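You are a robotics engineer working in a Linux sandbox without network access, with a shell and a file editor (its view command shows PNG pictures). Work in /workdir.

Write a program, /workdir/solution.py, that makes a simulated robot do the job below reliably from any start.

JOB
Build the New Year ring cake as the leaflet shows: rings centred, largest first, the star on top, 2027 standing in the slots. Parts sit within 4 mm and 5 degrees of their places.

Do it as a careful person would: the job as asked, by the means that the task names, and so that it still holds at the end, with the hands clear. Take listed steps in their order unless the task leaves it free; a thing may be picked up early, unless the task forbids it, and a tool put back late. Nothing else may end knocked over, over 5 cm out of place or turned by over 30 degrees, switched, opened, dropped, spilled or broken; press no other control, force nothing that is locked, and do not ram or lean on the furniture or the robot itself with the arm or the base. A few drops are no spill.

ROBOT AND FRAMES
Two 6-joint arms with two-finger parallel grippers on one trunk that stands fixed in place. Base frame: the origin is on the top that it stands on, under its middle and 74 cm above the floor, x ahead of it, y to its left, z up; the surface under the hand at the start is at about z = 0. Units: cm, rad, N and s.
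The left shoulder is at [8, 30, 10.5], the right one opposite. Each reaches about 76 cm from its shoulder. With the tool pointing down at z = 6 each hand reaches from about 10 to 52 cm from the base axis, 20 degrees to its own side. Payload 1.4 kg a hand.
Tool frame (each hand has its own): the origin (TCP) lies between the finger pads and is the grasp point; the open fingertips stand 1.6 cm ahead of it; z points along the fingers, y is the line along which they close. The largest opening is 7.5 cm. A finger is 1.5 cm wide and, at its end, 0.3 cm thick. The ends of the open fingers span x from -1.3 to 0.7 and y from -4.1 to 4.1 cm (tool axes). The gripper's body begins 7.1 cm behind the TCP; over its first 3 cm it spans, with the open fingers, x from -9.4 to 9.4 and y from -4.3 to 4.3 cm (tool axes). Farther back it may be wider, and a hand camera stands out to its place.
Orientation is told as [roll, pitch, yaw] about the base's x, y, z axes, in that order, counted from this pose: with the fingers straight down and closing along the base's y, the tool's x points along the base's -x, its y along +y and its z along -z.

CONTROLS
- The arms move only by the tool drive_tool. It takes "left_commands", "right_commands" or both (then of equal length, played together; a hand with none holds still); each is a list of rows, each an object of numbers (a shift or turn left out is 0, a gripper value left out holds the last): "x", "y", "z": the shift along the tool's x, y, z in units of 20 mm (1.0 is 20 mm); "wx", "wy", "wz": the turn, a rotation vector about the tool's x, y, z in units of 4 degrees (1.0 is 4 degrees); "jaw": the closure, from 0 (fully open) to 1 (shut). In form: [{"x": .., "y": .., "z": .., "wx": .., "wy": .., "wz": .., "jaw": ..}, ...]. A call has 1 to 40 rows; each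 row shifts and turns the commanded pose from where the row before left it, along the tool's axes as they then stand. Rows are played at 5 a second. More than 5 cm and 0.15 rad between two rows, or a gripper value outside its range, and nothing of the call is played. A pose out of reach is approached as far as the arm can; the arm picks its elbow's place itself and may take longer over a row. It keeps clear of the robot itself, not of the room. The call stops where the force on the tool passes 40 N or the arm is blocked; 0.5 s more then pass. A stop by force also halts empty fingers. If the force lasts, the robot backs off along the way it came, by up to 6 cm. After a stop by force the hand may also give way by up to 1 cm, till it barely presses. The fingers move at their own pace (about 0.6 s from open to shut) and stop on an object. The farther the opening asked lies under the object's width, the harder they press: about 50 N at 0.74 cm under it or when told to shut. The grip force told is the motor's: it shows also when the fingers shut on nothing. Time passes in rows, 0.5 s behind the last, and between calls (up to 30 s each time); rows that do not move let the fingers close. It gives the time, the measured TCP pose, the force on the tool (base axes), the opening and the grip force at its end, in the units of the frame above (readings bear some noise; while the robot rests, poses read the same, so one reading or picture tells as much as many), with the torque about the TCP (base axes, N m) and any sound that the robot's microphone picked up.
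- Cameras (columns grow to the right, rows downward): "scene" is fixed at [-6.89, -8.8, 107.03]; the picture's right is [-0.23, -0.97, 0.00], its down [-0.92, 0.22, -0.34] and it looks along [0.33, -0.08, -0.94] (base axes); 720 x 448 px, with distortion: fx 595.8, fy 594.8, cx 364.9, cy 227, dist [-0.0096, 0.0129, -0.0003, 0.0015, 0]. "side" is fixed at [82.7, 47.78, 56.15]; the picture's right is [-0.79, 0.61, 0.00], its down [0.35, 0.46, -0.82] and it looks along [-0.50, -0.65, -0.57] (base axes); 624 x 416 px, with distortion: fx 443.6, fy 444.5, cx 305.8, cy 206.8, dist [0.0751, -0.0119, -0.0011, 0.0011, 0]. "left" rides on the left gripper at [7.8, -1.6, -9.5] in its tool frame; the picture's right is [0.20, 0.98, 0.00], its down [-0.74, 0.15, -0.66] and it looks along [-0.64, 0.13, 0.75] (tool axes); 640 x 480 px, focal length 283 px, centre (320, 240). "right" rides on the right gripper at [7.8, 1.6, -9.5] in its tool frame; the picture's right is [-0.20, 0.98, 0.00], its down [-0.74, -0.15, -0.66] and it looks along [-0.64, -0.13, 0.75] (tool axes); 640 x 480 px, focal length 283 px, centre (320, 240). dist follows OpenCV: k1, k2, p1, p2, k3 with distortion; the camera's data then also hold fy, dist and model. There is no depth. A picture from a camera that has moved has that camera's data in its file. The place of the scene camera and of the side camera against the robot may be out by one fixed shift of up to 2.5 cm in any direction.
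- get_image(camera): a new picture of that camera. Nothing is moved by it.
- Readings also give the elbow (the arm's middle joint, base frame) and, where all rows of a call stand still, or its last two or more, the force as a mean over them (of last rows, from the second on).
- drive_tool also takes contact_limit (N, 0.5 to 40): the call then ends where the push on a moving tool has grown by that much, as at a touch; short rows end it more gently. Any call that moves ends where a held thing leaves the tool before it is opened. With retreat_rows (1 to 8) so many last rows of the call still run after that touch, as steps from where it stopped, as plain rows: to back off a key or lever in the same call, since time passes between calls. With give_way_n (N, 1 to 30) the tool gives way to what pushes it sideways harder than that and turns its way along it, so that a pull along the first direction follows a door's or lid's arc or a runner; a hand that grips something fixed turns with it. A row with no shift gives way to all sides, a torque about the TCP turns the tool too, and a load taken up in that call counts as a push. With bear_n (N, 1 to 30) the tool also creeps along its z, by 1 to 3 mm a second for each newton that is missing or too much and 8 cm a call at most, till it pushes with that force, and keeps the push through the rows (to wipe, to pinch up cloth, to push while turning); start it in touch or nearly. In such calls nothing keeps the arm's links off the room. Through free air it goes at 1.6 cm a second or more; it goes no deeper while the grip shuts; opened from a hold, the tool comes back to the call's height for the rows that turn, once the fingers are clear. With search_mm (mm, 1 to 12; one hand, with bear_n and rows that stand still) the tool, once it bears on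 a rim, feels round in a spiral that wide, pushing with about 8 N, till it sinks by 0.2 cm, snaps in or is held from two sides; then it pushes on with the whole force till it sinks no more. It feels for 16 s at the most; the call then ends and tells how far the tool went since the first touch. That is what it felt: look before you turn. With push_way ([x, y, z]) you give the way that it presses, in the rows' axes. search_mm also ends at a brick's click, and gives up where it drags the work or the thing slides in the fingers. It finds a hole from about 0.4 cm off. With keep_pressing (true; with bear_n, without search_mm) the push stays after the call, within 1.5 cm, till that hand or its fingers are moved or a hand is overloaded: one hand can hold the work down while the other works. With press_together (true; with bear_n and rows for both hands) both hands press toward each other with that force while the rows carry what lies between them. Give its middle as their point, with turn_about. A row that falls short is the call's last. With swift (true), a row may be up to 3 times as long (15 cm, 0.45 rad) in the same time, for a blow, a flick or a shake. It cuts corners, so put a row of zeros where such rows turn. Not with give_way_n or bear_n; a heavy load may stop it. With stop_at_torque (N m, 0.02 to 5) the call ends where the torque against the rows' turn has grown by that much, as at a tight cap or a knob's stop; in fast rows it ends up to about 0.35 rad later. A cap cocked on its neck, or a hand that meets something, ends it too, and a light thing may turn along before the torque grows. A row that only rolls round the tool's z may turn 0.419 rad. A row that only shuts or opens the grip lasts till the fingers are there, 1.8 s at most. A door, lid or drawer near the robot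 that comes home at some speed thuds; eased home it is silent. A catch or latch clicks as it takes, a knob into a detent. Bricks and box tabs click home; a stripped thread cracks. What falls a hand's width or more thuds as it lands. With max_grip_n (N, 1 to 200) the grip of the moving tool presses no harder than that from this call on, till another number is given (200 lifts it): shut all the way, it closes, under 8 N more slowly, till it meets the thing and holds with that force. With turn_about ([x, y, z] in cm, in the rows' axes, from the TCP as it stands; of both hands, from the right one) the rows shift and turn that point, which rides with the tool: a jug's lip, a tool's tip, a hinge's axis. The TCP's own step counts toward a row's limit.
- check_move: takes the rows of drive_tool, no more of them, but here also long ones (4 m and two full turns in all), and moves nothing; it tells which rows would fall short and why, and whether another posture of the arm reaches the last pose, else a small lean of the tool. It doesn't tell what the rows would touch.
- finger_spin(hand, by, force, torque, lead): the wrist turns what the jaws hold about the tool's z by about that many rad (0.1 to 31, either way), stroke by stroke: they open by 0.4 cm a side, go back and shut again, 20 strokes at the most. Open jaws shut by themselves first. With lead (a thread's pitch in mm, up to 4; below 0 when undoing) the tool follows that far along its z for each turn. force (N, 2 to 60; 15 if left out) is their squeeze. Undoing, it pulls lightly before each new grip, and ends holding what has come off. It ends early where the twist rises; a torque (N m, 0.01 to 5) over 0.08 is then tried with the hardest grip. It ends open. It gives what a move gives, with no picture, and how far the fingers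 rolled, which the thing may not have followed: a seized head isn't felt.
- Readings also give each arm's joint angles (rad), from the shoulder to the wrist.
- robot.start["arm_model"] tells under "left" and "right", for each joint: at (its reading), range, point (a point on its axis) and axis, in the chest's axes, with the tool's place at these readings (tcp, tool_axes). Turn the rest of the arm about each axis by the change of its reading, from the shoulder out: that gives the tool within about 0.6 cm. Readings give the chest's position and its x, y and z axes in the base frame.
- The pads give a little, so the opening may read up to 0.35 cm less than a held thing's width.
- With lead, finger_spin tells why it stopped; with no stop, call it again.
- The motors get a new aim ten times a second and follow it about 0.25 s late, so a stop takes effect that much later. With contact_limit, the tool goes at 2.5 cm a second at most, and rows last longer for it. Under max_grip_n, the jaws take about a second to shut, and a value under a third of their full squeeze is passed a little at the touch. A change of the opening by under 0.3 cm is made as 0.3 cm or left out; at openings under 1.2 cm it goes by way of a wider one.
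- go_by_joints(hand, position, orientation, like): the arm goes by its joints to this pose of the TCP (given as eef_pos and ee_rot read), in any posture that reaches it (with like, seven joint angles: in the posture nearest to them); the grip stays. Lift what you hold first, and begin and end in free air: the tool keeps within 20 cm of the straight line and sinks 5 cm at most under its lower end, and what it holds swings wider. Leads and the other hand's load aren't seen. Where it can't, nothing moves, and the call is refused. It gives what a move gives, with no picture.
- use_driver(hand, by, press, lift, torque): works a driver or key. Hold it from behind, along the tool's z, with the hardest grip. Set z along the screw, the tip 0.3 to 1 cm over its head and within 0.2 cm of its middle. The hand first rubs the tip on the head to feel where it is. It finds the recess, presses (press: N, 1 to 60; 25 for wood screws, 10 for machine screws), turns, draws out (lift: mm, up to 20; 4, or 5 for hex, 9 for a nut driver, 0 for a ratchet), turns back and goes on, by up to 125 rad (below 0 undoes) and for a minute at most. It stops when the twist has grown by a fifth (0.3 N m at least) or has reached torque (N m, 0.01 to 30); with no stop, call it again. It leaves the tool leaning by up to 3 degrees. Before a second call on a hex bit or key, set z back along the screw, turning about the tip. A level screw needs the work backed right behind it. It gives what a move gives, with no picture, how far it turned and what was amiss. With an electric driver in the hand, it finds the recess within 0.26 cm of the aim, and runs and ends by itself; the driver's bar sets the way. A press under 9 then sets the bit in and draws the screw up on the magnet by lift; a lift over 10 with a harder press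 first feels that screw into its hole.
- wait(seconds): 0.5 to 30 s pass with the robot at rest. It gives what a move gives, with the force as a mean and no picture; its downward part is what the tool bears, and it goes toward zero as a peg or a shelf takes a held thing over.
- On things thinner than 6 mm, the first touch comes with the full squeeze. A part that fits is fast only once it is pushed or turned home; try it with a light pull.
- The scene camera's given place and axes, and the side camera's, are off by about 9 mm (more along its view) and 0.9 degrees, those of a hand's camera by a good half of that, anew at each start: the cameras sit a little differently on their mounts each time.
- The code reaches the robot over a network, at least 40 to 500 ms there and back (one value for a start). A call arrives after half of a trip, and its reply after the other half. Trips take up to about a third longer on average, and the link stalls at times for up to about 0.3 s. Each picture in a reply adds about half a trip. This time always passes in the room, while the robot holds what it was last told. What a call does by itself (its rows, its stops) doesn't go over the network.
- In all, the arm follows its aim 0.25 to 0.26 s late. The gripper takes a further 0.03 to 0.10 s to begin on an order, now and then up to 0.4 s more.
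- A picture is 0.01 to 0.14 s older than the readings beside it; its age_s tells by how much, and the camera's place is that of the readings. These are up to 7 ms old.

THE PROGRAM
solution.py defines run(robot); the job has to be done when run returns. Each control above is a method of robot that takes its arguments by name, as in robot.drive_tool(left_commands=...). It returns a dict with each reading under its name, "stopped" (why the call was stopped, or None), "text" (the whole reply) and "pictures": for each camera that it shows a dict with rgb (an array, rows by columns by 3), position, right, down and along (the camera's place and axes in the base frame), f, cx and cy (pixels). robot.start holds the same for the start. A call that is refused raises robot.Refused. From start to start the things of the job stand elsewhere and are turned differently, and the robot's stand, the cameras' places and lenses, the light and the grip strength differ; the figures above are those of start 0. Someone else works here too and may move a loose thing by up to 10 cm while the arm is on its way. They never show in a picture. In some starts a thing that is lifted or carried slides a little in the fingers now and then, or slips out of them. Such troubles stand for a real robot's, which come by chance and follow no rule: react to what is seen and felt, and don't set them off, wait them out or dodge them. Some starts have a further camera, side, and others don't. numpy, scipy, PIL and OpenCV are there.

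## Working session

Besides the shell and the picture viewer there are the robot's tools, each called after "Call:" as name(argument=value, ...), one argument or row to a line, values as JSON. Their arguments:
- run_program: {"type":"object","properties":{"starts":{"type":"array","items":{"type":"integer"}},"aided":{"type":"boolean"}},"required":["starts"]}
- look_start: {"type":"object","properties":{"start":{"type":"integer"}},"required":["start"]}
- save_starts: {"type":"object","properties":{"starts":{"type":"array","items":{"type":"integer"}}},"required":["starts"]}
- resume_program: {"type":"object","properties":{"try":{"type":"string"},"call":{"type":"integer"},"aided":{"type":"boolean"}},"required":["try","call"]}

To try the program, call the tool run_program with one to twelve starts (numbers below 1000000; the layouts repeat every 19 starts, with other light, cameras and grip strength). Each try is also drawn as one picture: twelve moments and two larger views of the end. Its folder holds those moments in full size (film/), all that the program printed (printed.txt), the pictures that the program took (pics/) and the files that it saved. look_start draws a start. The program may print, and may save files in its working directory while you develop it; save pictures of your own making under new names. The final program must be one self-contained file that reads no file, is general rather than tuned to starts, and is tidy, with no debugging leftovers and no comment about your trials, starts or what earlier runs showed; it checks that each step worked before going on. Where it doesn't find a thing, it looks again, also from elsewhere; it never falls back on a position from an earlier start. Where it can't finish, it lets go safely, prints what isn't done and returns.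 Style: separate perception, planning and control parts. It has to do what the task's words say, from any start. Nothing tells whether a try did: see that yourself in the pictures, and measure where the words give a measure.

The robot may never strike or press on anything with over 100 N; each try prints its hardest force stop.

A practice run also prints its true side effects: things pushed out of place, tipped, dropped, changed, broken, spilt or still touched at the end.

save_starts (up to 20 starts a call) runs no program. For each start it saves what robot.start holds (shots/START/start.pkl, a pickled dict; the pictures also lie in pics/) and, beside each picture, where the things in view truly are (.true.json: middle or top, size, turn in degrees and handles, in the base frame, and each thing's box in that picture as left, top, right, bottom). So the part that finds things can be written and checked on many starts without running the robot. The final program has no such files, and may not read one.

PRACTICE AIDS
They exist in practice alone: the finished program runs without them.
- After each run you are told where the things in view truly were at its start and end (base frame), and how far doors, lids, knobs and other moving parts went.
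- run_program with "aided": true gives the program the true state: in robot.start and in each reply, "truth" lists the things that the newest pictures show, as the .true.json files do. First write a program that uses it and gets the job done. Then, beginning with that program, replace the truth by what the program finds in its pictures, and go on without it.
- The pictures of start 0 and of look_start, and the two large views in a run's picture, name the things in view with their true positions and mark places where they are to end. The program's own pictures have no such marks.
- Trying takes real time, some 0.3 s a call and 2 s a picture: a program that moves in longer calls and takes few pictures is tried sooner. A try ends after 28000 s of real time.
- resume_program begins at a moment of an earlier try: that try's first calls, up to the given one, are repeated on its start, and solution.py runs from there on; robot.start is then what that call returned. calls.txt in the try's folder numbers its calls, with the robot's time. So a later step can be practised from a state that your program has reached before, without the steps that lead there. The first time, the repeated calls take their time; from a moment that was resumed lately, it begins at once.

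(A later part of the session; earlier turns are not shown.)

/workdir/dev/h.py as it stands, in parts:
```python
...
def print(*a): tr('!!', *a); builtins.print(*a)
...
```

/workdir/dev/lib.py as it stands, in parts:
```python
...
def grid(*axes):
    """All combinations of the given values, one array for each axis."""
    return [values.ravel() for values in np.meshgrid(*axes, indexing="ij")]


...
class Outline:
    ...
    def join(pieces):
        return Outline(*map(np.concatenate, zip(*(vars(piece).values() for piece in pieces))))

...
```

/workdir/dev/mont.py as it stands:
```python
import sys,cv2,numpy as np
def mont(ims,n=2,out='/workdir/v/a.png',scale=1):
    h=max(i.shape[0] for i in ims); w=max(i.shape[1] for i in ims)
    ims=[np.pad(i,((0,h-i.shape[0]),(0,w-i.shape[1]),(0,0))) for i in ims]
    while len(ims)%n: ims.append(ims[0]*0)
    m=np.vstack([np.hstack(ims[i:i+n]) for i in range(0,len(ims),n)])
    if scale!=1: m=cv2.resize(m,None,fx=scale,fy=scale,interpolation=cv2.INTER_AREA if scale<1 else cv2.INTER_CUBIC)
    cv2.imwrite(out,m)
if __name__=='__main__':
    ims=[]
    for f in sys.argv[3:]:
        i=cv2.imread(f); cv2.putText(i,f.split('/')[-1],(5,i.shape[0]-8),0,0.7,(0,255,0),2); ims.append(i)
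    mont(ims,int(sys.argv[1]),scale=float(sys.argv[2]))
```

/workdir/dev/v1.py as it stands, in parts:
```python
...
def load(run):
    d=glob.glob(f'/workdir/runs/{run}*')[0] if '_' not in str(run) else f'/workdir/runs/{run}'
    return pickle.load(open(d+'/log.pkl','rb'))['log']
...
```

```bash
cd /workdir; cat src/80_builder*; cat dev/h.py; cat dev/sum.sh; cat dev/v1.py; cat dev/ed.py
```

```text
# ======================================================================================
# Control: looking for things
# ======================================================================================


TIME_ALLOWED = 2480.0


class Scout:
    """Finds the board and the parts: roughly from afar, then exactly with a hand's camera."""

    LOOKOUT = np.array([0.0, -0.05, 1.5, 1.45, np.pi / 2, 0.0])

    def __init__(self, robot, arms, table):
        self.robot, self.arms, self.table = robot, arms, table
        self.views, self.first_overview = [], []
        self.corrections = {camera: np.eye(4) for camera in ("scene", "side")
                            if camera in robot.start["pictures"]}

    def mind_the_time(self):
        if max(arm.time for arm in self.arms) > TIME_ALLOWED:
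            raise Defeat("the time is up")

    def park(self, but=None):
        for arm in self.arms:
            if arm is not but and length(arm.joints - arm.parked) > 0.3:
                arm.go(arm.parked, self.table.room())

    def make_ready(self, arm):
        """Clears the table for this arm; tells whether it had to be calibrated first."""
        self.park(but=arm)
        fresh = arm.start_up_cost > 0
        if fresh:
            arm.calibrate(self.table)
        return fresh

    def overviews(self):
        """Views of the whole table: by the fixed cameras, then by the raised hands."""
        for camera, correction in self.corrections.items():
            self.park()
            picture = self.robot.get_image(camera=camera)["pictures"][camera]
            yield camera, fixed_view(picture, correction)
        for arm in self.arms:
            self.park(but=arm)
            arm.go(self.LOOKOUT, self.table.room())
            yield arm.side, arm.look()

    def find_board(self):
        for camera, view in itertools.chain(self.overviews(), self.overviews()):
            if (seen := find_board(view)) is not None:
                return camera, view, seen
        raise Defeat("the board is nowhere to be seen")

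    def survey(self):
        table = self.table
        camera, view, seen = self.find_board()
        table.board = levelled(seen, 0.0)
        view = view.moved(table.board @ inverse(seen))
        if camera in self.corrections:
            self.corrections[camera] = table.board @ inverse(seen)
        spots = spots_about(origin(table.board) + TRAY_TOP * UP, 60.0, 0.35)
        for ring in table.rings:
            scores = spot_ring(view, ring, spots)
            if scores.max() > 0.88:
                ring.pose = shift(*spots[scores > scores.max() - 0.02].mean(0))
                ring.lost = False
        table.map_ground()
        self.first_overview = [(camera, view)]

    def find_all(self):
        table = self.table
        for part in table.parts:
            self.find(part, self.first_overview)
        self.first_overview = []
        if not table.trays:
            table.map_ground()
            table.map_trays()

    def hints(self, part, views):
        """Places where the part may be, the likeliest first."""
        table = self.table
        if part.pose is not None:
            yield origin(part.pose)
        spots = spots_about(WORKPLACE + TRAY_TOP * UP, REACH, 0.4)
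        astray = np.maximum(outside(region_around(table.ground), spots), 0)
        spots, astray = spots[astray < 20], astray[astray < 20]
        for _, view in itertools.chain(views, self.overviews()):
            if isinstance(part, Ring):
                scores = spot_ring(view, part, spots)
            else:
                view = view.moved()
                for other in table.known():
                    hide_part(view, other, other.pose, 4)
                scores = spot_solids(view, spots)
            yield from peaks(spots, scores - 0.015 * astray, 1 if isinstance(part, Ring) else 3)

    def find(self, part, views):
        if not part.lost:
            return
        part.searches += 1
        for spot in self.hints(part, views):
            eyes = []
            while len(eyes) < 3 and (view := self.look_at(spot, eyes)) is not None:
                eyes.append(view.eye)
                self.views.append(view)
                if len(eyes) > 1:
                    self.examine(spot)
                if not part.lost:
                    part.searches = 0
                    return
        raise (Trouble if part.searches < 2 else Defeat)(f"{part.name} is nowhere to be seen")

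    def look_at(self, target, eyes):
        """A close view of the target, or None if it is out of reach."""
        self.mind_the_time()
        room = self.table.room()
        (cost, joints), arm = min(((plan_view(arm, target, eyes, room), arm)
                                   for arm in self.arms), key=lambda plan: plan[0][0])
        if not np.isfinite(cost):
            return None
        if self.make_ready(arm):
            return self.look_at(target, eyes)
        arm.go(joints, room)
        return arm.look()

    def examine(self, spot):
        """Takes note of all the lost parts that the views show near the spot."""
        table = self.table
        for view, part in itertools.product(self.views, table.known()):
            if not isinstance(part, Ring):
                hide_part(view, part, part.pose)
        kinds = {part.name: part for part in table.parts if part.lost}.values()
        taken = []
        for kind, pose in recognise(self.views, kinds, table.search_spots(spot, 11.0), table.known()):
            part = next((part for part in table.parts if part.lost and part.name == kind.name), None)
            if part and not any(part.clashes(pose, other) for other in taken):
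                part.pose, part.lost = straightened(pose), False
                taken.append(part)
                table.in_doubt |= table.over_board(pose)

    def inspect(self):
        """Measures anew all that is on the board, from more sides while any is not seen well."""
        table, views, eyes = self.table, [], []
        parts, stack = table.on_board(), table.stack()
        middle = origin(table.rings[len(stack) // 2].goal(table.board))
        targets = [middle, apply(table.board, (-5.0, 0.0, 6.0)) if table.toppings() else middle]
        poses = {}
        for target in targets * 2:
            if (view := self.look_at(target, eyes)) is None:
                break
            eyes.append(view.eye)
            self.views.append(view)
            if (error := board_error(view, table.board, stack, table.toppings())) is not None:
                views.append(view.moved(inverse(error)))
            if len(views) > 1:
                poses = {part: measure_in_views(views, part, stack, 0.6) for part in parts}
                if all(pose is not None for pose in poses.values()):
                    break
        table.in_doubt = False
        if not views:
            return self.follow_board()
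        for part, pose in poses.items():
            part.lost = pose is None
            part.pose = part.pose if part.lost else pose

    def follow_board(self):
        """Finds the board again, and takes it that what stood on it has gone along."""
        table = self.table
        seen = levelled(self.find_board()[2], 0.0)
        for part in table.on_board():
            part.pose = seen @ inverse(table.board) @ part.pose
        table.board = seen


# ======================================================================================
# Control: the job
# ======================================================================================


class Builder:
    MOVES_PER_PART = 12
    TROUBLES = 25

    def __init__(self, robot):
        self.robot = robot
        self.arms = [Arm(robot, "right"), Arm(robot, "left")]
        self.table = Table([arm.foot for arm in self.arms])
        self.scout = Scout(robot, self.arms, self.table)
        self.figures = []
        self.inspected = False

    def build(self):
        for arm in self.arms:
            arm.wake()
        self.scout.survey()
        for _ in range(self.TROUBLES):
            try:
                while self.step():
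                    self.scout.mind_the_time()
                return
            except (Trouble, self.robot.Refused) as trouble:
                print(f"Trouble: {trouble}")
        raise Defeat("too much has gone wrong")

    def step(self):
        """Does the next thing that the job needs; tells whether there was any."""
        table = self.table
        if table.in_doubt:
            self.scout.inspect()
            self.inspected = True
        elif len(table.known()) < len(table.parts) or not table.trays:
            self.scout.find_all()
        elif (part := self.next_part()) is not None:
            self.advance(part)
        else:
            table.in_doubt = not self.inspected
            return table.in_doubt
        return True

    def in_place(self, part):
        if part.lost:
            return False
        aside, up, turned_by = part.offset(self.table.board)
        settled = part.nudges > 1 or self.table.covering(part, part.pose, 0.6)
        return aside < (0.36 if settled else part.aim) and up < 0.4 and turned_by < 0.07

    def next_part(self):
        """The first part, in the leaflet's order, that is not in its place."""
        table = self.table
        for part in [*table.rings, table.star]:
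            if not self.in_place(part):
                return part
        if not self.figures:
            for figure, slot in plan_figures(self.arms, table):
                figure.slot = slot
                self.figures.append(figure)
        return next((figure for figure in self.figures if not self.in_place(figure)), None)

    def advance(self, part):
        """Takes one step toward putting the part in its place."""
        table = self.table
        first = table.next_to_move(part)
        plan = plan_move(self.arms, table, first, aside=first is not part)
        if not np.isfinite(plan.cost):
            raise Defeat(f"{first.name} is out of reach")
        if self.scout.make_ready(plan.arm):
            return
        first.moves += 1
        if first.moves > self.MOVES_PER_PART:
            raise Defeat(f"{first.name} does not get to its place")
        first.nudges += length(origin(plan.goal) - origin(first.pose)) < NUDGE
        self.scout.views.clear()
        self.inspected = False
        try:
            (RingHandling if isinstance(first, Ring) else SolidHandling)(table, first, plan).run()
        except (Trouble, self.robot.Refused):
            table.in_doubt |= table.over_board(first.pose) and bool(table.stack())
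            raise

    def finish(self):
        """Lets go, takes the hands away and tells what is not done."""
        try:
            for arm in self.arms:
                if arm.holding:
                    arm.release(FULL_OPENING)
            self.scout.park()
        except (Trouble, self.robot.Refused) as trouble:
            print(f"The arms could not be parked: {trouble}")
        left = [part.name for part in self.table.parts if not self.in_place(part)]
        print(f"Not in place: {', '.join(left)}." if left else "The cake is built.")


def run(robot):
    builder = Builder(robot)
    try:
        builder.build()
    except (Defeat, Trouble, robot.Refused) as defeat:
        print(f"Giving up: {defeat}")
    builder.finish()
# ---- dev harness: logging
import pickle, builtins, traceback, time as _time
np.set_printoptions(precision=2, suppress=True, linewidth=190)
_f = open('trace.txt', 'w')
LOG = []; LAST = {}; TRUTH = {}; CUR = {}
def tr(*a): builtins.print('%4.0f' % LAST.get('time', 0), *a, file=_f, flush=True)
def print(*a): tr('!!', *a); builtins.print(*a)
def _key(t):
    return t['name'] + ('%.1f' % max(t['size']) if 'ring' in t['name'] else '')
def _merge(tt):
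    twos = [t for t in tt if 'two' in t['name']]
    new = {_key(t): t for t in tt if 'two' not in t['name']}
    if 'two0' not in TRUTH:
        new.update({'two%d' % i: t for i, t in enumerate(twos)})
    else:
        ks = [k for k in ('two0', 'two1') if k in TRUTH]
        best = min(itertools.permutations(('two0', 'two1'), len(twos)), key=lambda p: sum(length(np.subtract(TRUTH[k]['centre'], t['centre'])) if k in TRUTH else 5 for k, t in zip(p, twos)))
        new.update(dict(zip(best, twos)))
    for k, t in new.items():
        if k in TRUTH and k != CUR.get('key') and (length(np.subtract(TRUTH[k]['centre'], t['centre'])) > .25 or abs(TRUTH[k]['tilt'] - t['tilt']) > 4):
            tr('   ** MOVED', k, TRUTH[k]['centre'], TRUTH[k]['yaw'], '->', t['centre'], t['yaw'], 'tilt', t['tilt'])
        TRUTH[k] = t
def key_of(p):
    if isinstance(p, Ring): return 'almond ring%.1f' % (2 * p.radius)
    if isinstance(p, Star): return 'chocolate star topper'
    if p.digit != '2': return 'chocolate figure ' + {'0': 'zero', '7': 'seven'}[p.digit]
    at = CUR.get('at') if CUR.get('part') is p else None
    at = p.pose if at is None else at
    return min(('two0', 'two1'), key=lambda k: length(TRUTH[k]['centre'] - apply(at, p.centre)) if k in TRUTH and at is not None else 99)
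def _pair(table): CUR['at'] = None
def true_board():
    B = TRUTH['slate cake board']; return upright(*B['centre'][:2], 0, np.radians(B['yaw'] + 90))
def true_of(p):
    return TRUTH.get(key_of(p)) if TRUTH else None
def err(p, pose):
    t = true_of(p)
    CUR['at'] = pose if CUR.get('part') is p else CUR.get('at'); t = true_of(p)
    if isinstance(p, Figure) and p.digit == '2' and TRUTH: t = min((TRUTH[k] for k in ('two0', 'two1') if k in TRUTH), key=lambda t: length(t['centre'] - apply(pose, p.centre)))
    if not t: return ''
    c = apply(CUR['table'].board @ inverse(true_board()), t['centre'])
    mid = {Ring: .7, Star: 3.45, Figure: 2.9}[type(p)]
    return 'err %s T%d/%d' % (apply(pose, mid * UP) - c, np.degrees(tilt_of(pose)), t['tilt'])
def off(p):
    t = true_of(p)
    if not t: return ''
    g = p.goal(true_board()); return 'OFF %s z%.1f T%d Y%d' % ((t['centre'] - origin(g))[:2], t['foot_top_z'][0] - g[2, 3], t['tilt'], t['yaw'] - TRUTH['slate cake board']['yaw'])
_note = Arm.note
def note(self, reply):
    _note(self, reply); LAST.update(reply)
    if reply.get('truth'): _merge(reply['truth'])
Arm.note = note
_picture = Arm.picture
def picture(self):
    reply = self.robot.get_image(camera=self.side); pic = reply['pictures'][self.side]
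    if reply.get('truth'): _merge(reply['truth'])
    p = CUR.get('part'); table = CUR['table']
    LOG.append(dict(tag=CUR.get('tag'), side=self.side, pic=dict(pic, rgb=cv2.imencode('.png', pic['rgb'], [cv2.IMWRITE_PNG_COMPRESSION, 1])[1]), q=self.readings, cam=self.calibration.camera(self.readings), tool=self.tool, opening=self.opening, truth=dict(TRUTH), time=LAST['time'],
                    part=table.parts.index(p) if p else None, poses=[q.pose for q in table.parts], board=table.board))
    return pic
Arm.picture = picture
def wrap_method(cls, name, after=None, before=None):
    f = getattr(cls, name)
    def g(self, *a, **k):
        old = CUR.get('tag'); CUR['tag'] = name
        if before: before(self, *a, **k)
        try: r = f(self, *a, **k)
        finally: CUR['tag'] = old
        if after: after(self, r, *a, **k)
        return r
    setattr(cls, name, g)
_measure_resting = measure_resting
def measure_resting(view, part, guess, doubt, tilt=0.02):
    f = _measure_resting(view, part, guess, doubt, tilt)
    if CUR.get('tag') == 'examine': CUR.setdefault('fits', []).append('%s %.2f/%d' % (part.name[-4:], f.share, f.count)); return f
    tr('    #%d rest %.1f  %.2f/%d' % (len(LOG) - 1, doubt, f.share, f.count), 'step', origin(f.pose) - origin(guess), err(part, f.pose), off(part) if CUR.get('done') else '')
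    return f
measure_resting_dev = measure_resting
_update = Held.update
def update(self, view, tool, may_jump=True):
    before = self.values.copy(); s = _update(self, view, tool, may_jump); a = CUR['arm']
    LOG[-1].update(held=before, after=self.values.copy(), planned=self.planned, pinch=self.pinch)
    tr('    #%d held %.2f' % (len(LOG) - 1, s), '%.2f/%.0f' % (a.opening, LAST[a.side + '_grip_force']), self.values[:7], err(self.part, tool @ self.shape(self.values)), off(self.part) if length(origin(tool)[:2] - origin(CUR['h'].goal)[:2]) < 10 else '')
    return s
Held.update = update
def _start(self):
    CUR['at'] = None; CUR.update(part=self.part, key=key_of(self.part) if TRUTH else None, arm=self.arm, h=self, done=False); g = self.plan.grasp
    tr(self.part.name, self.arm.side, 'cost %.1f width %.1f pitch %.1f' % (self.plan.cost, self.grip.width, np.arctan2(g[2, 0], -g[2, 2])), origin(self.part.pose), '->', origin(self.goal))
wrap_method(Handling, 'run', before=_start)
wrap_method(Handling, 'let_go', before=lambda self: CUR.update(done=True))
wrap_method(Handling, 'track')
wrap_method(Arm, 'lower', after=lambda self, r, tool, *a: tr('    lowered to %.2f' % (self.tool[2, 3] - tool[2, 3]), np.array(LAST[self.side + '_ft_force'])))
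for _c in (SolidHandling, RingHandling): wrap_method(_c, 'find_seat', after=lambda self, r, v, s: tr('        seat', r if r is None else origin(r) - origin(s), CUR.pop('b', '')))
wrap_method(Handling, 'sight', after=lambda self, r, d: tr('        judged', origin(self.part.pose) - origin(self.part.goal(self.table.board)), CUR.pop('b', '')) if CUR['done'] else 0)
_measure_board = measure_board
def measure_board(*a):
    f = _measure_board(*a); CUR['b'] = 'board %.2f/%d' % (f.share, f.count); return f
wrap_method(Arm, 'calibrate', after=lambda self, r, t: tr('calibrated', self.side, len(self.calibration.sightings), self.calibration.values[:2], np.degrees(self.calibration.values[2:8])))
_evidence = evidence
def evidence(v, p, pose):
    r = _evidence(v, p, pose); CUR.setdefault('ev', []).append('%s:%d' % (p.name.split()[-1], r.sum())); return r
_recognise = recognise
def recognise(*a):
    r = _recognise(*a); fits = CUR.pop('fits', [])
    CUR['lost'] = [p for p in CUR['table'].parts if p.lost]; tr('    #%d recognise' % (len(LOG) - 1), *CUR.pop('ev', []))
    return r
wrap_method(Scout, 'examine', after=lambda *a: [tr('      found', p.name, origin(p.pose), 'Y%d' % np.degrees(yaw_of(p.pose)), err(p, p.pose)) for p in CUR['lost'] if not p.lost])
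wrap_method(Scout, 'look_at', before=lambda self, t, b: tr('look_at', t, len(b)))
_fixed_view = fixed_view
def fixed_view(pic, c):
    v = _fixed_view(pic, c); LOG.append(dict(tag='scene', pic=dict(pic, rgb=cv2.imencode('.png', pic['rgb'])[1]), truth=dict(TRUTH), cam=v.pose)); return v
_init = Builder.__init__
def init(self, robot): _init(self, robot); CUR['table'] = self.table; CUR['builder'] = self
Builder.__init__ = init
def _inspected(self, r):
    tr('   inspected #%d' % (len(LOG) - 1), *['%s:%s' % (p.name.replace(' cm ring', '').split()[-1], 'LOST' if p.lost else '%.2f' % p.offset(self.table.board)[0] + ('/' + err(p, p.pose)[4:] if TRUTH and 0 else '')) for p in self.table.parts if p.pose is not None and self.table.over_board(p.pose)])
wrap_method(Scout, 'inspect', after=_inspected, before=lambda self: CUR.update(key=None))
_measure_stacked = measure_stacked
def measure_stacked(view, ring, guess, stack, doubt):
    f = _measure_stacked(view, ring, guess, stack, doubt)
    if CUR.get('tag') != 'inspect': tr('        stacked', ring.name[4:8], '%.2f/%d' % (f.share, f.count), f.values[:2], err(ring, f.pose))
    return f
def _tip(self):
    tr('        tip %.2f' % (fingertip_height(self.arm.tool, self.arm.opening) - self.goal[2, 3]), 'hover %.2f' % self.hover)
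wrap_method(RingHandling, 'align', after=lambda self, r, s: _tip(self))
_run = run
def run(robot):
    _merge(robot.start.get('truth', [])); t0 = _time.process_time()
    try: _run(robot)
    except Exception: tr(traceback.format_exc()); builtins.print(traceback.format_exc()[-300:])
    finally:
        CUR['key'] = None; b = CUR['builder']
        if TRUTH:
            b.arms[0].note(robot.wait(seconds=.5))
            _pair(b.table)
            for p in b.table.parts: tr('END', p.name, off(p))
        tr('cpu %.0f' % (_time.process_time() - t0))
        pickle.dump(dict(log=LOG, cal={a.side: (a.calibration.seen_mount, a.calibration.values) for a in b.arms}), open('log.pkl', 'wb'))
#!/bin/bash
# sum.sh run-prefix : condensed traces
for d in /workdir/runs/$1*; do echo "== $(basename $d)"; grep -E '!!|MOVED|inspected|Error' $d/trace.txt | cut -c1-170
python3 - $d <<'PY'
import sys,re,numpy as np
L=open(sys.argv[1]+'/trace.txt').read().split('\n')
o=[]
for l in L:
    m=re.search(r'END .*OFF \[(.*)\] z(\S+) T(\d+) Y(\S+)',l)
    if m:
        d=np.hypot(*map(float,m[1].split()));y=(int(m[4])+90)%180-90
        o.append('%.0f'%(10*d)+('z'+m[2] if abs(float(m[2]))>.15 else '')+('T'+m[3] if int(m[3])>1 else '')+('Y%d'%y if 'ring' not in l and abs(y)>1 else ''))
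print('END mm:',' '.join(o),'| moves',sum(' cost ' in l for l in L),'lowers',sum('lowered' in l for l in L),L[-2])
PY
done
from lib import *
import pickle,sys,glob
from mont import mont
np.set_printoptions(precision=2,suppress=True,linewidth=170)
def load(run):
    d=glob.glob(f'/workdir/runs/{run}*')[0] if '_' not in str(run) else f'/workdir/runs/{run}'
    return pickle.load(open(d+'/log.pkl','rb'))['log']
def pic_of(e):
    p=e['pic']
    return dict(p,rgb=cv2.imdecode(p['rgb'],1)) if p['rgb'].ndim<3 else p
def view_of(e):
    v=View(pic_of(e),e['cam']);v.hide_hand(e['tool'],e['opening']);return v
def draw(v,model,pose,im=None,k=2,col=None):
    if im is None: im=cv2.resize(v.rgb[:,:,::-1].astype('u1'),None,fx=k,fy=k,interpolation=cv2.INTER_CUBIC)
    o=outline_in(v,model,pose)
    if len(o.points)==0: return im
    px,n=o.seen_in(v,pose);d,f=model.edges(v,pose,o,px,n,2);ok=f&(np.abs(d)<2*model.roughness)
    for p,s in zip(px,ok):
        cv2.circle(im,tuple(((p+.5)*k-.5).round().astype(int).tolist()),1,col or ((0,255,0) if s else (255,0,255)),-1)
    return im
def tile(ims,cols,path='/workdir/v/a.png'):
    h=max(i.shape[0] for i in ims);w=max(i.shape[1] for i in ims);rows=-(-len(ims)//cols)
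    out=np.zeros((rows*h,cols*w,3),'u1')
    for k,i in enumerate(ims): out[k//cols*h:k//cols*h+i.shape[0],k%cols*w:k%cols*w+i.shape[1]]=i
    cv2.imwrite(path,out)
if __name__=='__main__':
    L=load(sys.argv[1]);ims=[]
    for i in map(int,sys.argv[2:]):
        im=np.ascontiguousarray(pic_of(L[i])['rgb'][:,:,::-1]);cv2.putText(im,str(i),(5,20),0,.7,(0,255,255),2);ims.append(im)
    tile(ims,2 if len(ims)<5 else 3)
def edit(path, *pairs):
    path='/workdir/'+path
    s=open(path).read()
    for a,b in pairs:
        assert s.count(a)>=1, (path,a)
        s=s.replace(a,b)
    open(path,'w').write(s)
def cut(path,a,b,new):
    path='/workdir/'+path
    s=open(path).read();i=s.index(a);j=s.index(b,i) if b else len(s)
    open(path,'w').write(s[:i]+new+s[j:])
```

```bash
cd /workdir; cat dev/g5.py; echo ------; cat dev/k2.py; echo ------; cat dev/g4.py | head -60; ls runs; ls runs/040_start9; head -c 2500 runs/040_start9/trace.txt
```

```text
# ---- experiment: closing recipes
def st(a): return '%.2f/%.0f' % (a.opening, a.grip_force)
def build(self):
    table = self.table
    for arm in self.arms: arm.wake()
    self.scout.survey(); self.scout.find_all()
    for part in (table.rings[k] for k in (1, 3, 6)):
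        plan = plan_transfer(self.arms[:1], part, part.pose[None] @ part.symmetries, table.room(part))
        if not np.isfinite(plan.cost): continue
        h = RingHandling(table, part, plan); _start(h); a = h.arm
        try:
            h.approach(); h.descend()
            for j in range(24):
                order, lim = [(o, l) for o in (1.25, 1.15, 1.05) for l in (3.5, 7.5)][j % 6]
                t0 = LAST['time']; o = []
                try:
                    a.grip(order, lim); o.append('%.1fs ' % (LAST['time'] - t0) + st(a))
                    for s in (.5, .5, 2):
                        a.note(self.robot.wait(seconds=s)); o.append(st(a))
                except Trouble as e: o.append(str(e)[-90:])
                a.release(3.0)
                tr('R', '%s,%s' % (order, lim), part.level, *o)
            a.line(lifted(a.tool, 3))
        except Trouble as e: tr('!!', e)
Builder.build = build
------
from v1 import *
import os
R=[]
for d in sorted(glob.glob('/workdir/runs/03[17]_*/log.pkl')+glob.glob('/workdir/runs/02[456]_*/log.pkl')):
    run=d.split('/')[-2];L=load(run)
    for i,e in enumerate(L):
        if 'held' in e and 'held' not in L[i-1] and e['part']<8 and e['truth']:
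            r=Ring(e['part']);t=e['truth'].get('almond ring%.1f'%(2*r.radius))
            if not t or t['centre'][2]>2: continue
            tool=e['tool'];pinch=tool@e['planned'];az=np.degrees(np.arctan2(-pinch[1,1],-pinch[0,1]))-t['yaw']
            nxt=L[i+1]['opening'] if 'held' in L[i+1] else 0
            R.append((int(run[:3]),int(run.split('start')[1]),e['part'],e['opening'],nxt,e['after'][2],e['after'][6],az%360,np.arctan2(tool[2,0],-tool[2,2]),e['after'][5],e['after'][3],e['after'][0]))
R=np.array(R);pickle.dump(R,open('k2.pkl','wb'))
for run in sorted(set(map(tuple,R[:,:2]))):
    S=R[(R[:,:2]==run).all(1)];print('%d_%d'%run,' '.join('L%d:%.2f/z%.1f/a%d'%(s[2],s[3],s[5],s[7]) for s in S))
S=R[R[:,3]>1.05];S[:,3]-=[np.median(S[(S[:,:2]==s[:2]).all(1),3]) for s in S]
print(len(S),'corr z,pitch,level',[np.corrcoef(S[:,3],S[:,k])[0,1].round(2) for k in (5,8,2,9,10,11)])
for n in range(6,41):
    a=np.radians(S[:,7])*n;c=abs((S[:,3]*np.exp(1j*a)).mean())/S[:,3].std()
    if c>.2: print(n,round(c,2),end='; ')
for nm,w in (('waves',26-2*S[:,2]),('2w',52-4*S[:,2]),('w/2',13-S[:,2])):
    print(nm,round(abs((S[:,3]*np.exp(1j*np.radians(S[:,7])*w)).mean())/S[:,3].std(),2))
------
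def build(self):
    for arm in self.arms: arm.wake()
    self.scout.survey()
    for p in self.table.parts: tr('S', p.name, err(p, p.pose))
Builder.build = build
002_start2
003_start0
004_start11
004_start2
004_start3
005_start16
006_start4
007_start16
007_start5
008_start16
009_start0
009_start17
009_start5
009_start8
010_start5
010_start8
011_start5
011_start8
012_start5
013_start5
014_start5
015_start8
016_start8
017_start8
018_start5
018_start8
019_start17
019_start8
020_start14
021_start14
022_start14
023_start16
023_start5
024_start0
025_start1
025_start3
025_start6
026_start1
026_start2
026_start7
026_start9
027_start1
027_start3
027_start9
028_start2
029_start11
029_start15
029_start8
030_start12
030_start15
031_start110
031_start113
031_start7
031_start9
032_start113
033_start113
034_start113
035_start9
036_start9
037_start110
037_start113
037_start9
038_start9
039_start3
039_start9
040_start9
calls.txt
film
film.png
log.pkl
pics
printed.txt
solution.py
trace.txt
  14 look_at [25.6 -2.4  0.4] 0
  53 calibrated right 9 [ 0.97 -0.92] [-0.69  0.07  1.49  0.92 -2.62 -2.79]
  53 look_at [25.6 -2.4  0.4] 0
  61 look_at [25.6 -2.4  0.4] 1
  65     #11 recognise star:113 star:-4 star:117 2:0 2:66 2:-10 2:-6 2:-3 2:52 2:-3 2:-25 2:29 2:43 2:-3 2:-11 0:6 0:-6 0:-3 0:-20 0:4 0:73 0:72 0:-12 0:21 0:21 7:7 7:12 7:30 7:29 7:18 7:25 7:-14 7:11 7:-7
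  65       found the star [25.63 -1.89  0.73] Y179 err [-0.06  0.31  0.28] T0/0
  65 look_at [ 21.6 -24.8   0.4] 0
  85 look_at [ 21.6 -24.8   0.4] 1
  90     #13 recognise 2:106 2:-22 2:100 2:9 2:92 2:-12 2:106 2:91 2:14 0:-10 0:0 0:-4 0:-2 0:29 0:29 0:32 0:25 7:76
  90       found a figure 2 [ 22.25 -19.7    0.76] Y-13 err [-0.28  0.22 -0.04] T0/0
  90       found a figure 2 [ 20.78 -25.44   0.77] Y-14 err [-0.3   0.3  -0.03] T0/0
  90       found a figure 7 [ 23.77 -13.77   0.51] Y-13 err [-0.11  0.34 -0.29] T0/0
  90 look_at [ 20.4 -30.8   0.4] 0
 106 look_at [ 20.4 -30.8   0.4] 1
 112     #15 recognise 0:109 0:111 0:122 0:123 0:191 0:183 0:-77 0:48 0:189 0:136 0:-96 0:-25
 112       found a figure 0 [ 19.52 -31.5    0.73] Y-13 err [-0.21  0.15 -0.07] T0/0
 112 the 14.8 cm ring right cost 3.1 width 1.5 pitch -0.5 [ 53.05 -57.22   0.4 ] -> [ 53.05 -57.22   0.4 ]
 123     #16 rest 1.5  0.92/232 step [-0.3  -0.64  0.  ] err [-0.57 -0.75  0.  ] T1/0 
 131     #17 rest 0.4  0.89/191 step [ 0.15  0.29 -0.03] err [-0.42 -0.46 -0.03] T1/0 
 137     lowered to -0.15 [-4.4  0.7  2.3]
 140    ** MOVED almond ring7.6 [52.8, -56.5, 1.1] -83.0 -> [53.9, -55.6, 1.1] -85.0 tilt 0
 146    ** MOVED almond ring7.6 [53.9, -55.6, 1.1] -85.0 -> [53.6, -55.9, 1.1] -86.0 tilt 0
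 146 R 1.25,3.5 1 2.2s 1.17/51 1.30/0 1.30/0 1.30/0
 154 R 1.25,7.5 1 1.8s 1.20/2 1.20/1 1.20/1 1.20/1
 163 R 1.15,3.5 1 1.8s 1.22/0 1.22/0 1.22/0 1.22/0
 171 R 1.15,7.5 1 1.7s 1.25/0 1.20/2 1.17/2 1.17/1
 174    ** MOVED almond ring7.6 [53.6, -55.9, 1.1] -86.0 -> [54.2, -55.5, 1.1] -87.0 tilt 0
 176    ** MOVED almond ring7.6 [54.2, -55.5, 1.1] -87.0 -> [54.6, -55.1, 1.1] -89.0 tilt 0
 179    ** MOVED almond ring7.6 [54.6, -55.1, 1.1] -89.0 -> [54.9, -55.6, 1.1] -87.0 tilt 0
 180    ** MOVED almond ring7.6 [54.9, -55.6, 1.1] -87.0 -> [54.4, -56.3, 1.1] -85.0 tilt 0
 180 R 1.05,3.5 1 2.1s 1.20/2 0.91/37 0.83/52 0.78/51
 189 R 1.05,7.5 1 2.8s 1.17/0 1.17/0 1.17/0 1.09/2
 198 R 1.25,3.5 1 1.8s 1.20/0 1.20/0 1.20/0 1.20/0
 206 R 1.25,7.5 1 2.0s 1.38/0 1.38/0 1.38/0 1.38/0
 215 R 1.15,3.5 1 2.0s 1.17/0 1.17/0 1.17/0 1.17/0
 223 R 1.15,
```

```bash
cd /workdir/dev; python3 k2.py; cat ../runs/038_start9/solution.py | tail -32; grep ' R ' ../runs/038_start9/trace.txt | head -50; cat ../runs/037_start9/printed.txt | tail
```

```text
24_0 L0:1.38/z0.1/a225 L1:1.33/z-0.2/a89 L2:1.22/z0.0/a56 L3:1.27/z0.1/a104 L4:1.36/z-0.0/a89 L5:1.33/z-0.1/a16 L5:1.36/z-0.1/a22
25_1 L0:1.36/z0.0/a223 L1:1.16/z0.2/a348 L2:1.24/z0.2/a191 L3:1.34/z0.2/a358
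25_3 L0:1.39/z0.2/a224 L1:1.31/z-0.0/a119 L2:1.30/z0.2/a45 L3:1.19/z-0.1/a103 L4:1.35/z0.0/a92
25_6 L0:1.20/z0.1/a191 L1:1.18/z0.1/a349 L2:1.34/z0.1/a91 L3:1.33/z0.0/a119 L4:1.22/z0.1/a102 L5:1.34/z0.1/a223 L6:1.46/z0.1/a238 L7:1.30/z0.0/a162
26_1 L0:1.36/z0.1/a225 L1:1.00/z0.0/a349
26_2 L0:1.29/z-0.1/a90 L1:1.14/z-0.2/a146 L2:1.25/z0.0/a32 L3:1.25/z0.1/a29 L4:1.25/z-0.0/a166 L5:1.29/z0.0/a14 L6:1.41/z0.1/a178 L7:1.39/z0.1/a358 L7:1.27/z0.0/a350
26_7 L0:1.35/z0.2/a222 L1:1.26/z0.0/a134 L1:1.11/z-0.2/a347 L2:1.20/z0.1/a213 L3:1.35/z-0.1/a130 L4:1.26/z-0.0/a120 L5:1.14/z-0.6/a14 L5:1.35/z-0.0/a18 L6:1.38/z0.1/a238 L7:1.38/z0.1/a178
26_9 L0:1.35/z0.1/a225 L1:1.27/z-0.6/a134 L1:1.35/z0.0/a133 L2:1.25/z-0.0/a209 L3:1.25/z-0.0/a121 L4:1.20/z-0.1/a101 L5:1.35/z0.0/a63 L6:1.35/z-0.0/a238 L7:1.35/z-0.1/a176 L7:1.30/z-0.1/a161
31_7 L0:1.20/z0.1/a213 L1:1.26/z-0.6/a343 L2:1.26/z0.1/a193 L3:1.38/z0.0/a117 L4:1.23/z0.2/a347 L5:1.26/z0.1/a32 L5:1.20/z-0.3/a33 L6:1.17/z0.1/a256 L7:1.26/z0.0/a178
31_9 L0:1.38/z-0.1/a223 L0:1.22/z0.1/a80 L1:1.27/z0.1/a126 L2:1.25/z0.1/a190 L3:1.43/z0.2/a113 L4:1.40/z0.1/a68 L5:1.38/z0.0/a17 L5:1.35/z0.1/a18 L6:1.33/z0.1/a25 L7:1.30/z-0.1/a185
37_9 L0:1.38/z0.2/a224 L1:1.25/z0.1/a124 L2:1.22/z-0.0/a191 L3:1.38/z0.2/a112 L4:1.43/z0.1/a65 L5:1.35/z0.0/a16 L5:1.35/z0.0/a18
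37_110 L0:1.29/z0.0/a190 L1:1.33/z0.2/a2 L2:1.22/z0.1/a167 L3:1.37/z0.2/a3 L4:1.41/z0.1/a43 L5:1.29/z-0.4/a229 L6:1.41/z0.0/a240 L7:1.29/z0.1/a317
37_113 L0:1.35/z0.1/a92 L1:1.19/z0.0/a349 L2:1.19/z0.0/a192 L3:1.29/z0.2/a33 L4:1.25/z-0.0/a348 L5:1.25/z0.1/a11 L5:1.19/z-0.5/a14 L6:1.35/z0.0/a236 L7:1.35/z0.1/a176
97 corr z,pitch,level [np.float64(0.27), np.float64(0.19), np.float64(0.28), np.float64(0.08), np.float64(-0.05), np.float64(0.17)]
12 0.26; 16 0.5; 17 0.26; 18 0.22; waves 0.12
2w 0.1
w/2 0.15
import numpy as np, cv2
def show(r, tag):
    print(tag, r.get('time'), r.get('right_eef_pos'), r.get('right_ft_force'), r.get('right_gripper_width'), r.get('right_grip_force'), *[(t['centre'], t['yaw'], t['tilt'], t['size']) for t in r.get('truth', []) if 'ring' in t['name'] and abs(t['centre'][0] - 29.3) < 2])
def run(robot):
    show(robot.start, 'start')
    robot.get_image(camera='right')
    show(robot.drive_tool(right_commands=[{}], max_grip_n=2.5), 'freeze')
    robot.get_image(camera='right')
    show(robot.drive_tool(right_commands=[{'jaw': 1 - 3 / 7.5}], max_grip_n=200.0), 'open')
    robot.get_image(camera='right')
Trouble: the fingers did not close well on the 8.8 cm ring
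Trouble: the 8.8 cm ring is not where it was
Trouble: the 8.8 cm ring is nowhere to be seen
Giving up: the 8.8 cm ring is nowhere to be seen
Not in place: the 8.8 cm ring, the 7.6 cm ring, the 6.4 cm ring, the 5.2 cm ring, the star, a figure 2, a figure 0, a figure 2, a figure 7.grep: ../runs/038_start9/trace.txt: No such file or directory
```

```bash
cd /workdir/runs; tail -28 039_start9/solution.py; grep -h ' R ' 039_start9/trace.txt | cut -c1-90 | head -75
```

```text
            for p in b.table.parts: tr('END', p.name, off(p))
        tr('cpu %.0f' % (_time.process_time() - t0))
        pickle.dump(dict(log=LOG, cal={a.side: (a.calibration.seen_mount, a.calibration.values) for a in b.arms}), open('log.pkl', 'wb'))
# ---- experiment: closing recipes
def st(a): return '%.2f/%.0f' % (a.opening, a.grip_force)
def build(self):
    table = self.table
    for arm in self.arms: arm.wake()
    self.scout.survey(); self.scout.find_all()
    for part in (table.rings[k] for k in (1, 3, 4, 6, 7)):
        plan = plan_transfer(self.arms[:1], part, part.pose[None] @ part.symmetries, table.room(part))
        if not np.isfinite(plan.cost): continue
        h = RingHandling(table, part, plan); _start(h); a = h.arm
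        try:
            h.approach(); h.descend()
            for j in range(21):
                lim = (4.5, 3.8, 3.0)[j % 3]
                t0 = LAST['time']; o = []
                try:
                    a.grip(0, lim); o.append('%.1fs ' % (LAST['time'] - t0) + st(a))
                    for s in (.5, .5, 2):
                        a.note(self.robot.wait(seconds=s)); o.append(st(a))
                except Trouble as e: o.append(str(e)[-90:])
                a.release(3.0)
                tr('R', lim, part.level, *o)
            a.line(lifted(a.tool, 3))
        except Trouble as e: tr('!!', e)
Builder.build = build
 129 R 4.5 1 2.3s 1.27/7 1.22/4 1.20/3 1.07/5
 139 R 3.8 1 2.8s 1.22/3 1.22/2 1.20/2 1.20/2
 148 R 3.0 1 2.8s 1.22/3 1.20/3 1.20/2 1.20/2
 157 R 4.5 1 2.2s 1.25/7 1.17/4 1.14/3 1.14/3
 166 R 3.8 1 2.2s 1.25/6 1.22/3 1.20/2 1.07/5
 175 R 3.0 1 2.8s 1.22/3 1.20/2 1.20/2 1.20/2
 184 R 4.5 1 2.0s 1.27/4 1.22/17 1.12/4 1.12/4
 192 R 3.8 1 2.2s 1.25/6 1.20/4 1.17/3 1.17/2
 201 R 3.0 1 2.2s 1.27/4 1.25/3 1.22/2 1.12/4
 210 R 4.5 1 2.3s 1.22/6 1.17/4 1.17/3 1.01/5
 219 R 3.8 1 2.2s 1.25/6 1.20/3 1.17/2 0.81/24
 228 R 3.0 1 2.4s 0.96/16 0.78/34 0.78/34 0.78/34
 237 R 4.5 1 2.4s 0.96/16 0.78/36 0.78/37 0.78/36
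 246 R 3.8 1 2.6s 0.88/39 0.91/5 0.91/4 0.91/4
 255 R 3.0 1 2.2s 0.99/36 0.78/26 0.78/26 0.78/26
 264 R 4.5 1 2.5s 0.96/16 0.78/37 0.78/36 0.78/36
 274 R 3.8 1 2.9s 0.83/28 0.78/27 0.78/26 0.78/27
 282 R 3.0 1 2.3s 1.12/2 0.91/4 0.91/4 0.91/4
 292 R 4.5 1 2.9s 0.94/4 0.91/4 0.91/4 0.91/4
 302 R 3.8 1 3.0s 0.83/28 0.81/28 0.81/27 0.81/28
 310 R 3.0 1 2.2s 1.14/2 0.96/16 0.96/4 0.96/5
 338 R 4.5 3 2.0s 1.43/4 1.27/3 1.27/3 1.27/3
 347 R 3.8 3 2.0s 1.43/3 1.33/2 1.33/2 1.33/2
 356 R 3.0 3 2.0s 1.48/2 1.25/12 1.20/4 1.20/5
 365 R 4.5 3 2.6s 1.33/2 1.33/2 1.30/2 1.30/2
 374 R 3.8 3 2.1s 1.46/11 1.38/2 1.38/1 1.27/3
 382 R 3.0 3 2.0s 1.43/3 1.33/2 1.27/4 1.27/3
 391 R 4.5 3 2.0s 1.43/3 1.35/2 1.35/2 1.35/2
 400 R 3.8 3 2.5s 1.35/4 1.33/3 1.33/2 1.33/2
 409 R 3.0 3 2.6s 1.25/3 1.25/4 1.25/4 1.25/4
 418 R 4.5 3 2.2s 1.35/5 1.30/3 1.30/3 1.30/2
 428 R 3.8 3 2.7s 1.33/3 1.33/2 1.30/2 1.30/2
 437 R 3.0 3 2.6s 1.33/2 1.33/2 1.33/2 1.33/2
 446 R 4.5 3 2.8s 1.22/3 1.25/4 1.25/4 1.25/4
 455 R 3.8 3 2.0s 1.38/6 1.30/4 1.30/3 1.30/2
 464 R 3.0 3 2.5s 1.35/2 1.35/2 1.35/2 1.35/2
 472 R 4.5 3 2.1s 1.38/16 1.38/2 1.38/2 1.35/2
 482 R 3.8 3 2.5s 1.35/3 1.35/3 1.35/2 1.35/2
 490 R 3.0 3 2.0s 1.35/18 1.35/2 1.35/2 1.33/2
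 500 R 4.5 3 2.8s 1.35/3 1.35/2 1.35/2 1.35/2
 509 R 3.8 3 2.5s 1.30/3 1.30/3 1.30/3 1.30/3
 518 R 3.0 3 2.5s 1.35/2 1.35/2 1.33/2 1.33/2
 545 R 4.5 4 2.8s 1.25/3 1.25/4 1.25/4 1.25/4
 554 R 3.8 4 2.0s 1.35/19 1.33/2 1.33/2 1.33/2
 563 R 3.0 4 2.7s 1.35/3 1.35/2 1.33/2 1.33/2
 572 R 4.5 4 2.8s 1.35/2 1.35/2 1.33/2 1.33/2
 582 R 3.8 4 2.8s 1.33/3 1.33/2 1.33/2 1.33/2
 591 R 3.0 4 2.7s 1.33/3 1.33/2 1.33/2 1.33/2
 601 R 4.5 4 2.8s 1.25/4 1.25/4 1.25/4 1.25/4
 610 R 3.8 4 2.7s 1.33/3 1.33/3 1.33/2 1.33/2
 619 R 3.0 4 2.5s 1.35/3 1.33/2 1.33/2 1.33/2
 628 R 4.5 4 2.3s 1.35/7 1.30/4 1.27/4 1.27/3
 637 R 3.8 4 2.6s 1.35/4 1.33/3 1.33/2 1.33/2
 646 R 3.0 4 2.7s 1.33/3 1.33/2 1.30/2 1.30/2
 656 R 4.5 4 2.7s 1.33/2 1.33/2 1.33/2 1.33/2
 665 R 3.8 4 2.6s 1.35/3 1.33/2 1.33/2 1.33/2
 674 R 3.0 4 2.8s 1.35/3 1.33/2 1.33/2 1.33/1
 684 R 4.5 4 2.7s 1.33/3 1.33/2 1.33/2 1.30/2
 693 R 3.8 4 2.6s 1.35/3 1.33/3 1.33/2 1.33/2
 702 R 3.0 4 2.5s 1.35/3 1.33/3 1.33/2 1.33/2
 711 R 4.5 4 2.5s 1.35/2 1.33/2 1.33/2 1.33/2
 720 R 3.8 4 2.0s 1.38/7 1.30/4 1.30/3 1.30/3
 729 R 3.0 4 2.5s 1.35/3 1.33/3 1.33/2 1.33/2
 754 R 4.5 6 2.1s 1.46/1 1.43/3 1.43/3 1.43/2
 763 R 3.8 6 1.9s 1.56/2 1.43/2 1.43/2 1.43/2
 771 R 3.0 6 2.0s 1.51/4 1.48/2 1.35/8 1.38/3
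 780 R 4.5 6 2.0s 1.48/5 1.43/3 1.33/4 1.35/4
 789 R 3.8 6 2.0s 1.56/2 1.43/3 1.43/2 1.43/2
 797 R 3.0 6 2.1s 1.51/5 1.48/2 1.46/1 1.38/3
 806 R 4.5 6 2.1s 1.48/6 1.43/3 1.33/4 1.35/4
 815 R 3.8 6 2.0s 1.51/3 1.40/13 1.38/3 1.38/2
 823 R 3.0 6 2.0s 1.48/5 1.43/3 1.43/2 1.43/2
 832 R 4.5 6 2.0s 1.51/4 1.46/5 1.40/3 1.40/2
 840 R 3.8 6 1.8s 1.56/2 1.40/2 1.40/2 1.40/3
 849 R 3.0 6 2.0s 1.48/4 1.46/3 1.43/2 1.43/2
```

```bash
cd /workdir; python3 - <<'E'
import json,glob,numpy as np
for s in range(19):
    f=glob.glob(f'shots/{s}/**/*scene*.true.json',recursive=True)[0]
    t=json.load(open(f)); t=t if isinstance(t,list) else t.get('things',t)
    if s==0: print([x['name'] for x in t])
    rings=sorted([x for x in t if 'ring' in x['name']],key=lambda x:-max(x['size']))
    tr=[x for x in t if 'tray' in x['name']]
    B=[x for x in t if 'cake board' in x['name']][0]
    print(s,'board',B['yaw'],'trays',[(x['yaw']) for x in tr],'rings',[x['yaw'] for x in rings])
    if s<4:
        for T in tr:
            a=np.radians(T['yaw']);R=np.array([[np.cos(a),np.sin(a)],[-np.sin(a),np.cos(a)]])
            print('   ',[(max(x['size']),(R@(np.array(x['centre'][:2])-T['centre'][:2])).round(1).tolist()) for x in rings if np.hypot(*(np.array(x['centre'][:2])-T['centre'][:2]))<17])
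E
```

```text
['slate cake board', 'almond ring', 'almond ring', 'almond ring', 'almond ring', 'almond ring', 'almond ring', 'almond ring', 'almond ring', 'almond ring', 'almond ring', 'chocolate star topper', 'chocolate figure two', 'chocolate figure zero', 'chocolate figure two', 'chocolate figure seven']
0 board -89.0 trays [] rings [-90.0, -83.0, -90.0, -83.0, -83.0, -90.0, -90.0, -83.0, -90.0, -83.0]
1 board -93.0 trays [] rings [-91.0, -95.0, -91.0, -95.0, -95.0, -91.0, -91.0, -95.0, -91.0, -95.0]
2 board -91.0 trays [] rings [-89.0, -96.0, -89.0, -96.0, -96.0, -89.0, -89.0, -96.0, -89.0, -96.0]
3 board -90.0 trays [] rings [-90.0, -83.0, -90.0, -83.0, -83.0, -90.0, -90.0, -83.0, -90.0, -83.0]
4 board -90.0 trays [] rings [-90.0, -94.0, -90.0, -94.0, -94.0, -90.0, -90.0, -94.0, -90.0, -94.0]
5 board -90.0 trays [] rings [-88.0, -96.0, -88.0, -96.0, -96.0, -88.0, -88.0, -96.0, -88.0, -96.0]
6 board -90.0 trays [] rings [-92.0, -104.0, -92.0, -104.0, -104.0, -92.0, -92.0, -104.0, -92.0, -104.0]
7 board -91.0 trays [] rings [-92.0, -89.0, -92.0, -89.0, -89.0, -92.0, -92.0, -89.0, -92.0, -89.0]
8 board -88.0 trays [] rings [-88.0, -88.0, -88.0, -88.0, -88.0, -88.0, -88.0, -88.0, -88.0, -88.0]
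9 board -93.0 trays [] rings [-91.0, -83.0, -91.0, -83.0, -83.0, -91.0, -91.0, -83.0, -91.0, -83.0]
10 board -94.0 trays [] rings [-92.0, -87.0, -92.0, -87.0, -87.0, -92.0, -92.0, -87.0, -92.0, -87.0]
11 board -90.0 trays [] rings [-92.0, -100.0, -92.0, -100.0, -100.0, -92.0, -92.0, -100.0, -92.0, -100.0]
12 board -92.0 trays [] rings [-90.0, -103.0, -90.0, -103.0, -103.0, -90.0, -90.0, -103.0, -90.0, -103.0]
13 board -90.0 trays [] rings [-89.0, -98.0, -89.0, -98.0, -98.0, -89.0, -89.0, -98.0, -89.0, -98.0]
14 board -91.0 trays [] rings [-89.0, -104.0, -89.0, -104.0, -104.0, -89.0, -89.0, -104.0, -89.0, -104.0]
15 board -90.0 trays [] rings [-92.0, -91.0, -92.0, -91.0, -91.0, -92.0, -92.0, -91.0, -92.0, -91.0]
16 board -90.0 trays [] rings [-90.0, -81.0, -90.0, -81.0, -81.0, -90.0, -90.0, -81.0, -90.0, -81.0]
17 board -91.0 trays [] rings [-89.0, -94.0, -89.0, -94.0, -94.0, -89.0, -89.0, -94.0, -89.0, -94.0]
18 board -90.0 trays [] rings [-90.0, -93.0, -90.0, -93.0, -93.0, -90.0, -90.0, -93.0, -90.0, -93.0]
```

```bash
cd /workdir/dev; python3 - <<'E'
import pickle,numpy as np
import matplotlib; matplotlib.use('Agg')
import matplotlib.pyplot as plt
R=pickle.load(open('k2.pkl','rb'))
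fig,ax=plt.subplots(2,4,figsize=(14,6),sharey=True)
for l in range(8):
    S=R[R[:,2]==l];a=(S[:,7]+11.25)%22.5-11.25
    x=ax.flat[l];x.scatter(a,S[:,3],c=np.where(S[:,5]<-.25,'r','b'));x.scatter(a,S[:,4],c='g',marker='x');x.set_title('L%d'%l);x.set_xlim(-12,12);x.set_ylim(.95,1.5);x.grid()
plt.tight_layout();plt.savefig('/workdir/v/a.png',dpi=80)
E
```

```text
Traceback (most recent call last):
  File "<stdin>", line 2, in <module>
ModuleNotFoundError: No module named 'matplotlib'
```

```bash
cd /workdir/dev; python3 - <<'E'
import pickle,numpy as np
R=pickle.load(open('k2.pkl','rb'))
for l in range(8):
    S=R[R[:,2]==l];a=(S[:,7]+11.25)%22.5-11.25
    o=np.argsort(a);print('L%d'%l,' '.join('%+.0f:%.2f%s'%(a[i],S[i,3],'s' if S[i,5]<-.25 else '') for i in o))
E
```

```text
L0 -11:1.20 -10:1.22 -2:1.35 -2:1.38 -1:1.36 -1:1.39 -1:1.38 +0:1.38 +0:1.35 +0:1.29 +0:1.36 +2:1.35 +11:1.29 +11:1.20
L1 -11:1.16 -11:1.00 -11:1.19 -11:1.25 -10:1.18 -9:1.27 -2:1.35 -1:1.33 -1:1.26 -0:1.27s +3:1.33 +6:1.26s +7:1.31 +10:1.11 +11:1.14
L2 -11:1.24 -11:1.22 -10:1.19 -9:1.26 +1:1.30 +2:1.34 +7:1.25 +10:1.22 +10:1.25 +11:1.20 +11:1.25 +11:1.22
L3 -11:1.29 -9:1.19 -8:1.27 -4:1.35 -1:1.34 -0:1.38 +1:1.43 +3:1.37 +5:1.38 +7:1.33 +7:1.25 +9:1.25
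L4 -11:1.25 -11:1.20 -10:1.22 -2:1.43 -1:1.41 -0:1.36 +1:1.40 +3:1.35 +8:1.26 +9:1.25 +10:1.23
L5 -11:1.20s -11:1.25 -8:1.19s -8:1.14s -8:1.29 -6:1.33 -6:1.35 -5:1.38 -4:1.35 -4:1.35 -4:1.35 -4:1.35 -2:1.34 +0:1.36 +5:1.29s +10:1.26
L6 -11:1.35 -9:1.46 -9:1.38 -9:1.35 -7:1.41 -1:1.41 +3:1.33 +9:1.17
L7 -9:1.27 -4:1.35 -3:1.35 -2:1.26 -2:1.38 -1:1.39 +2:1.29 +4:1.30 +5:1.30 +5:1.30
```

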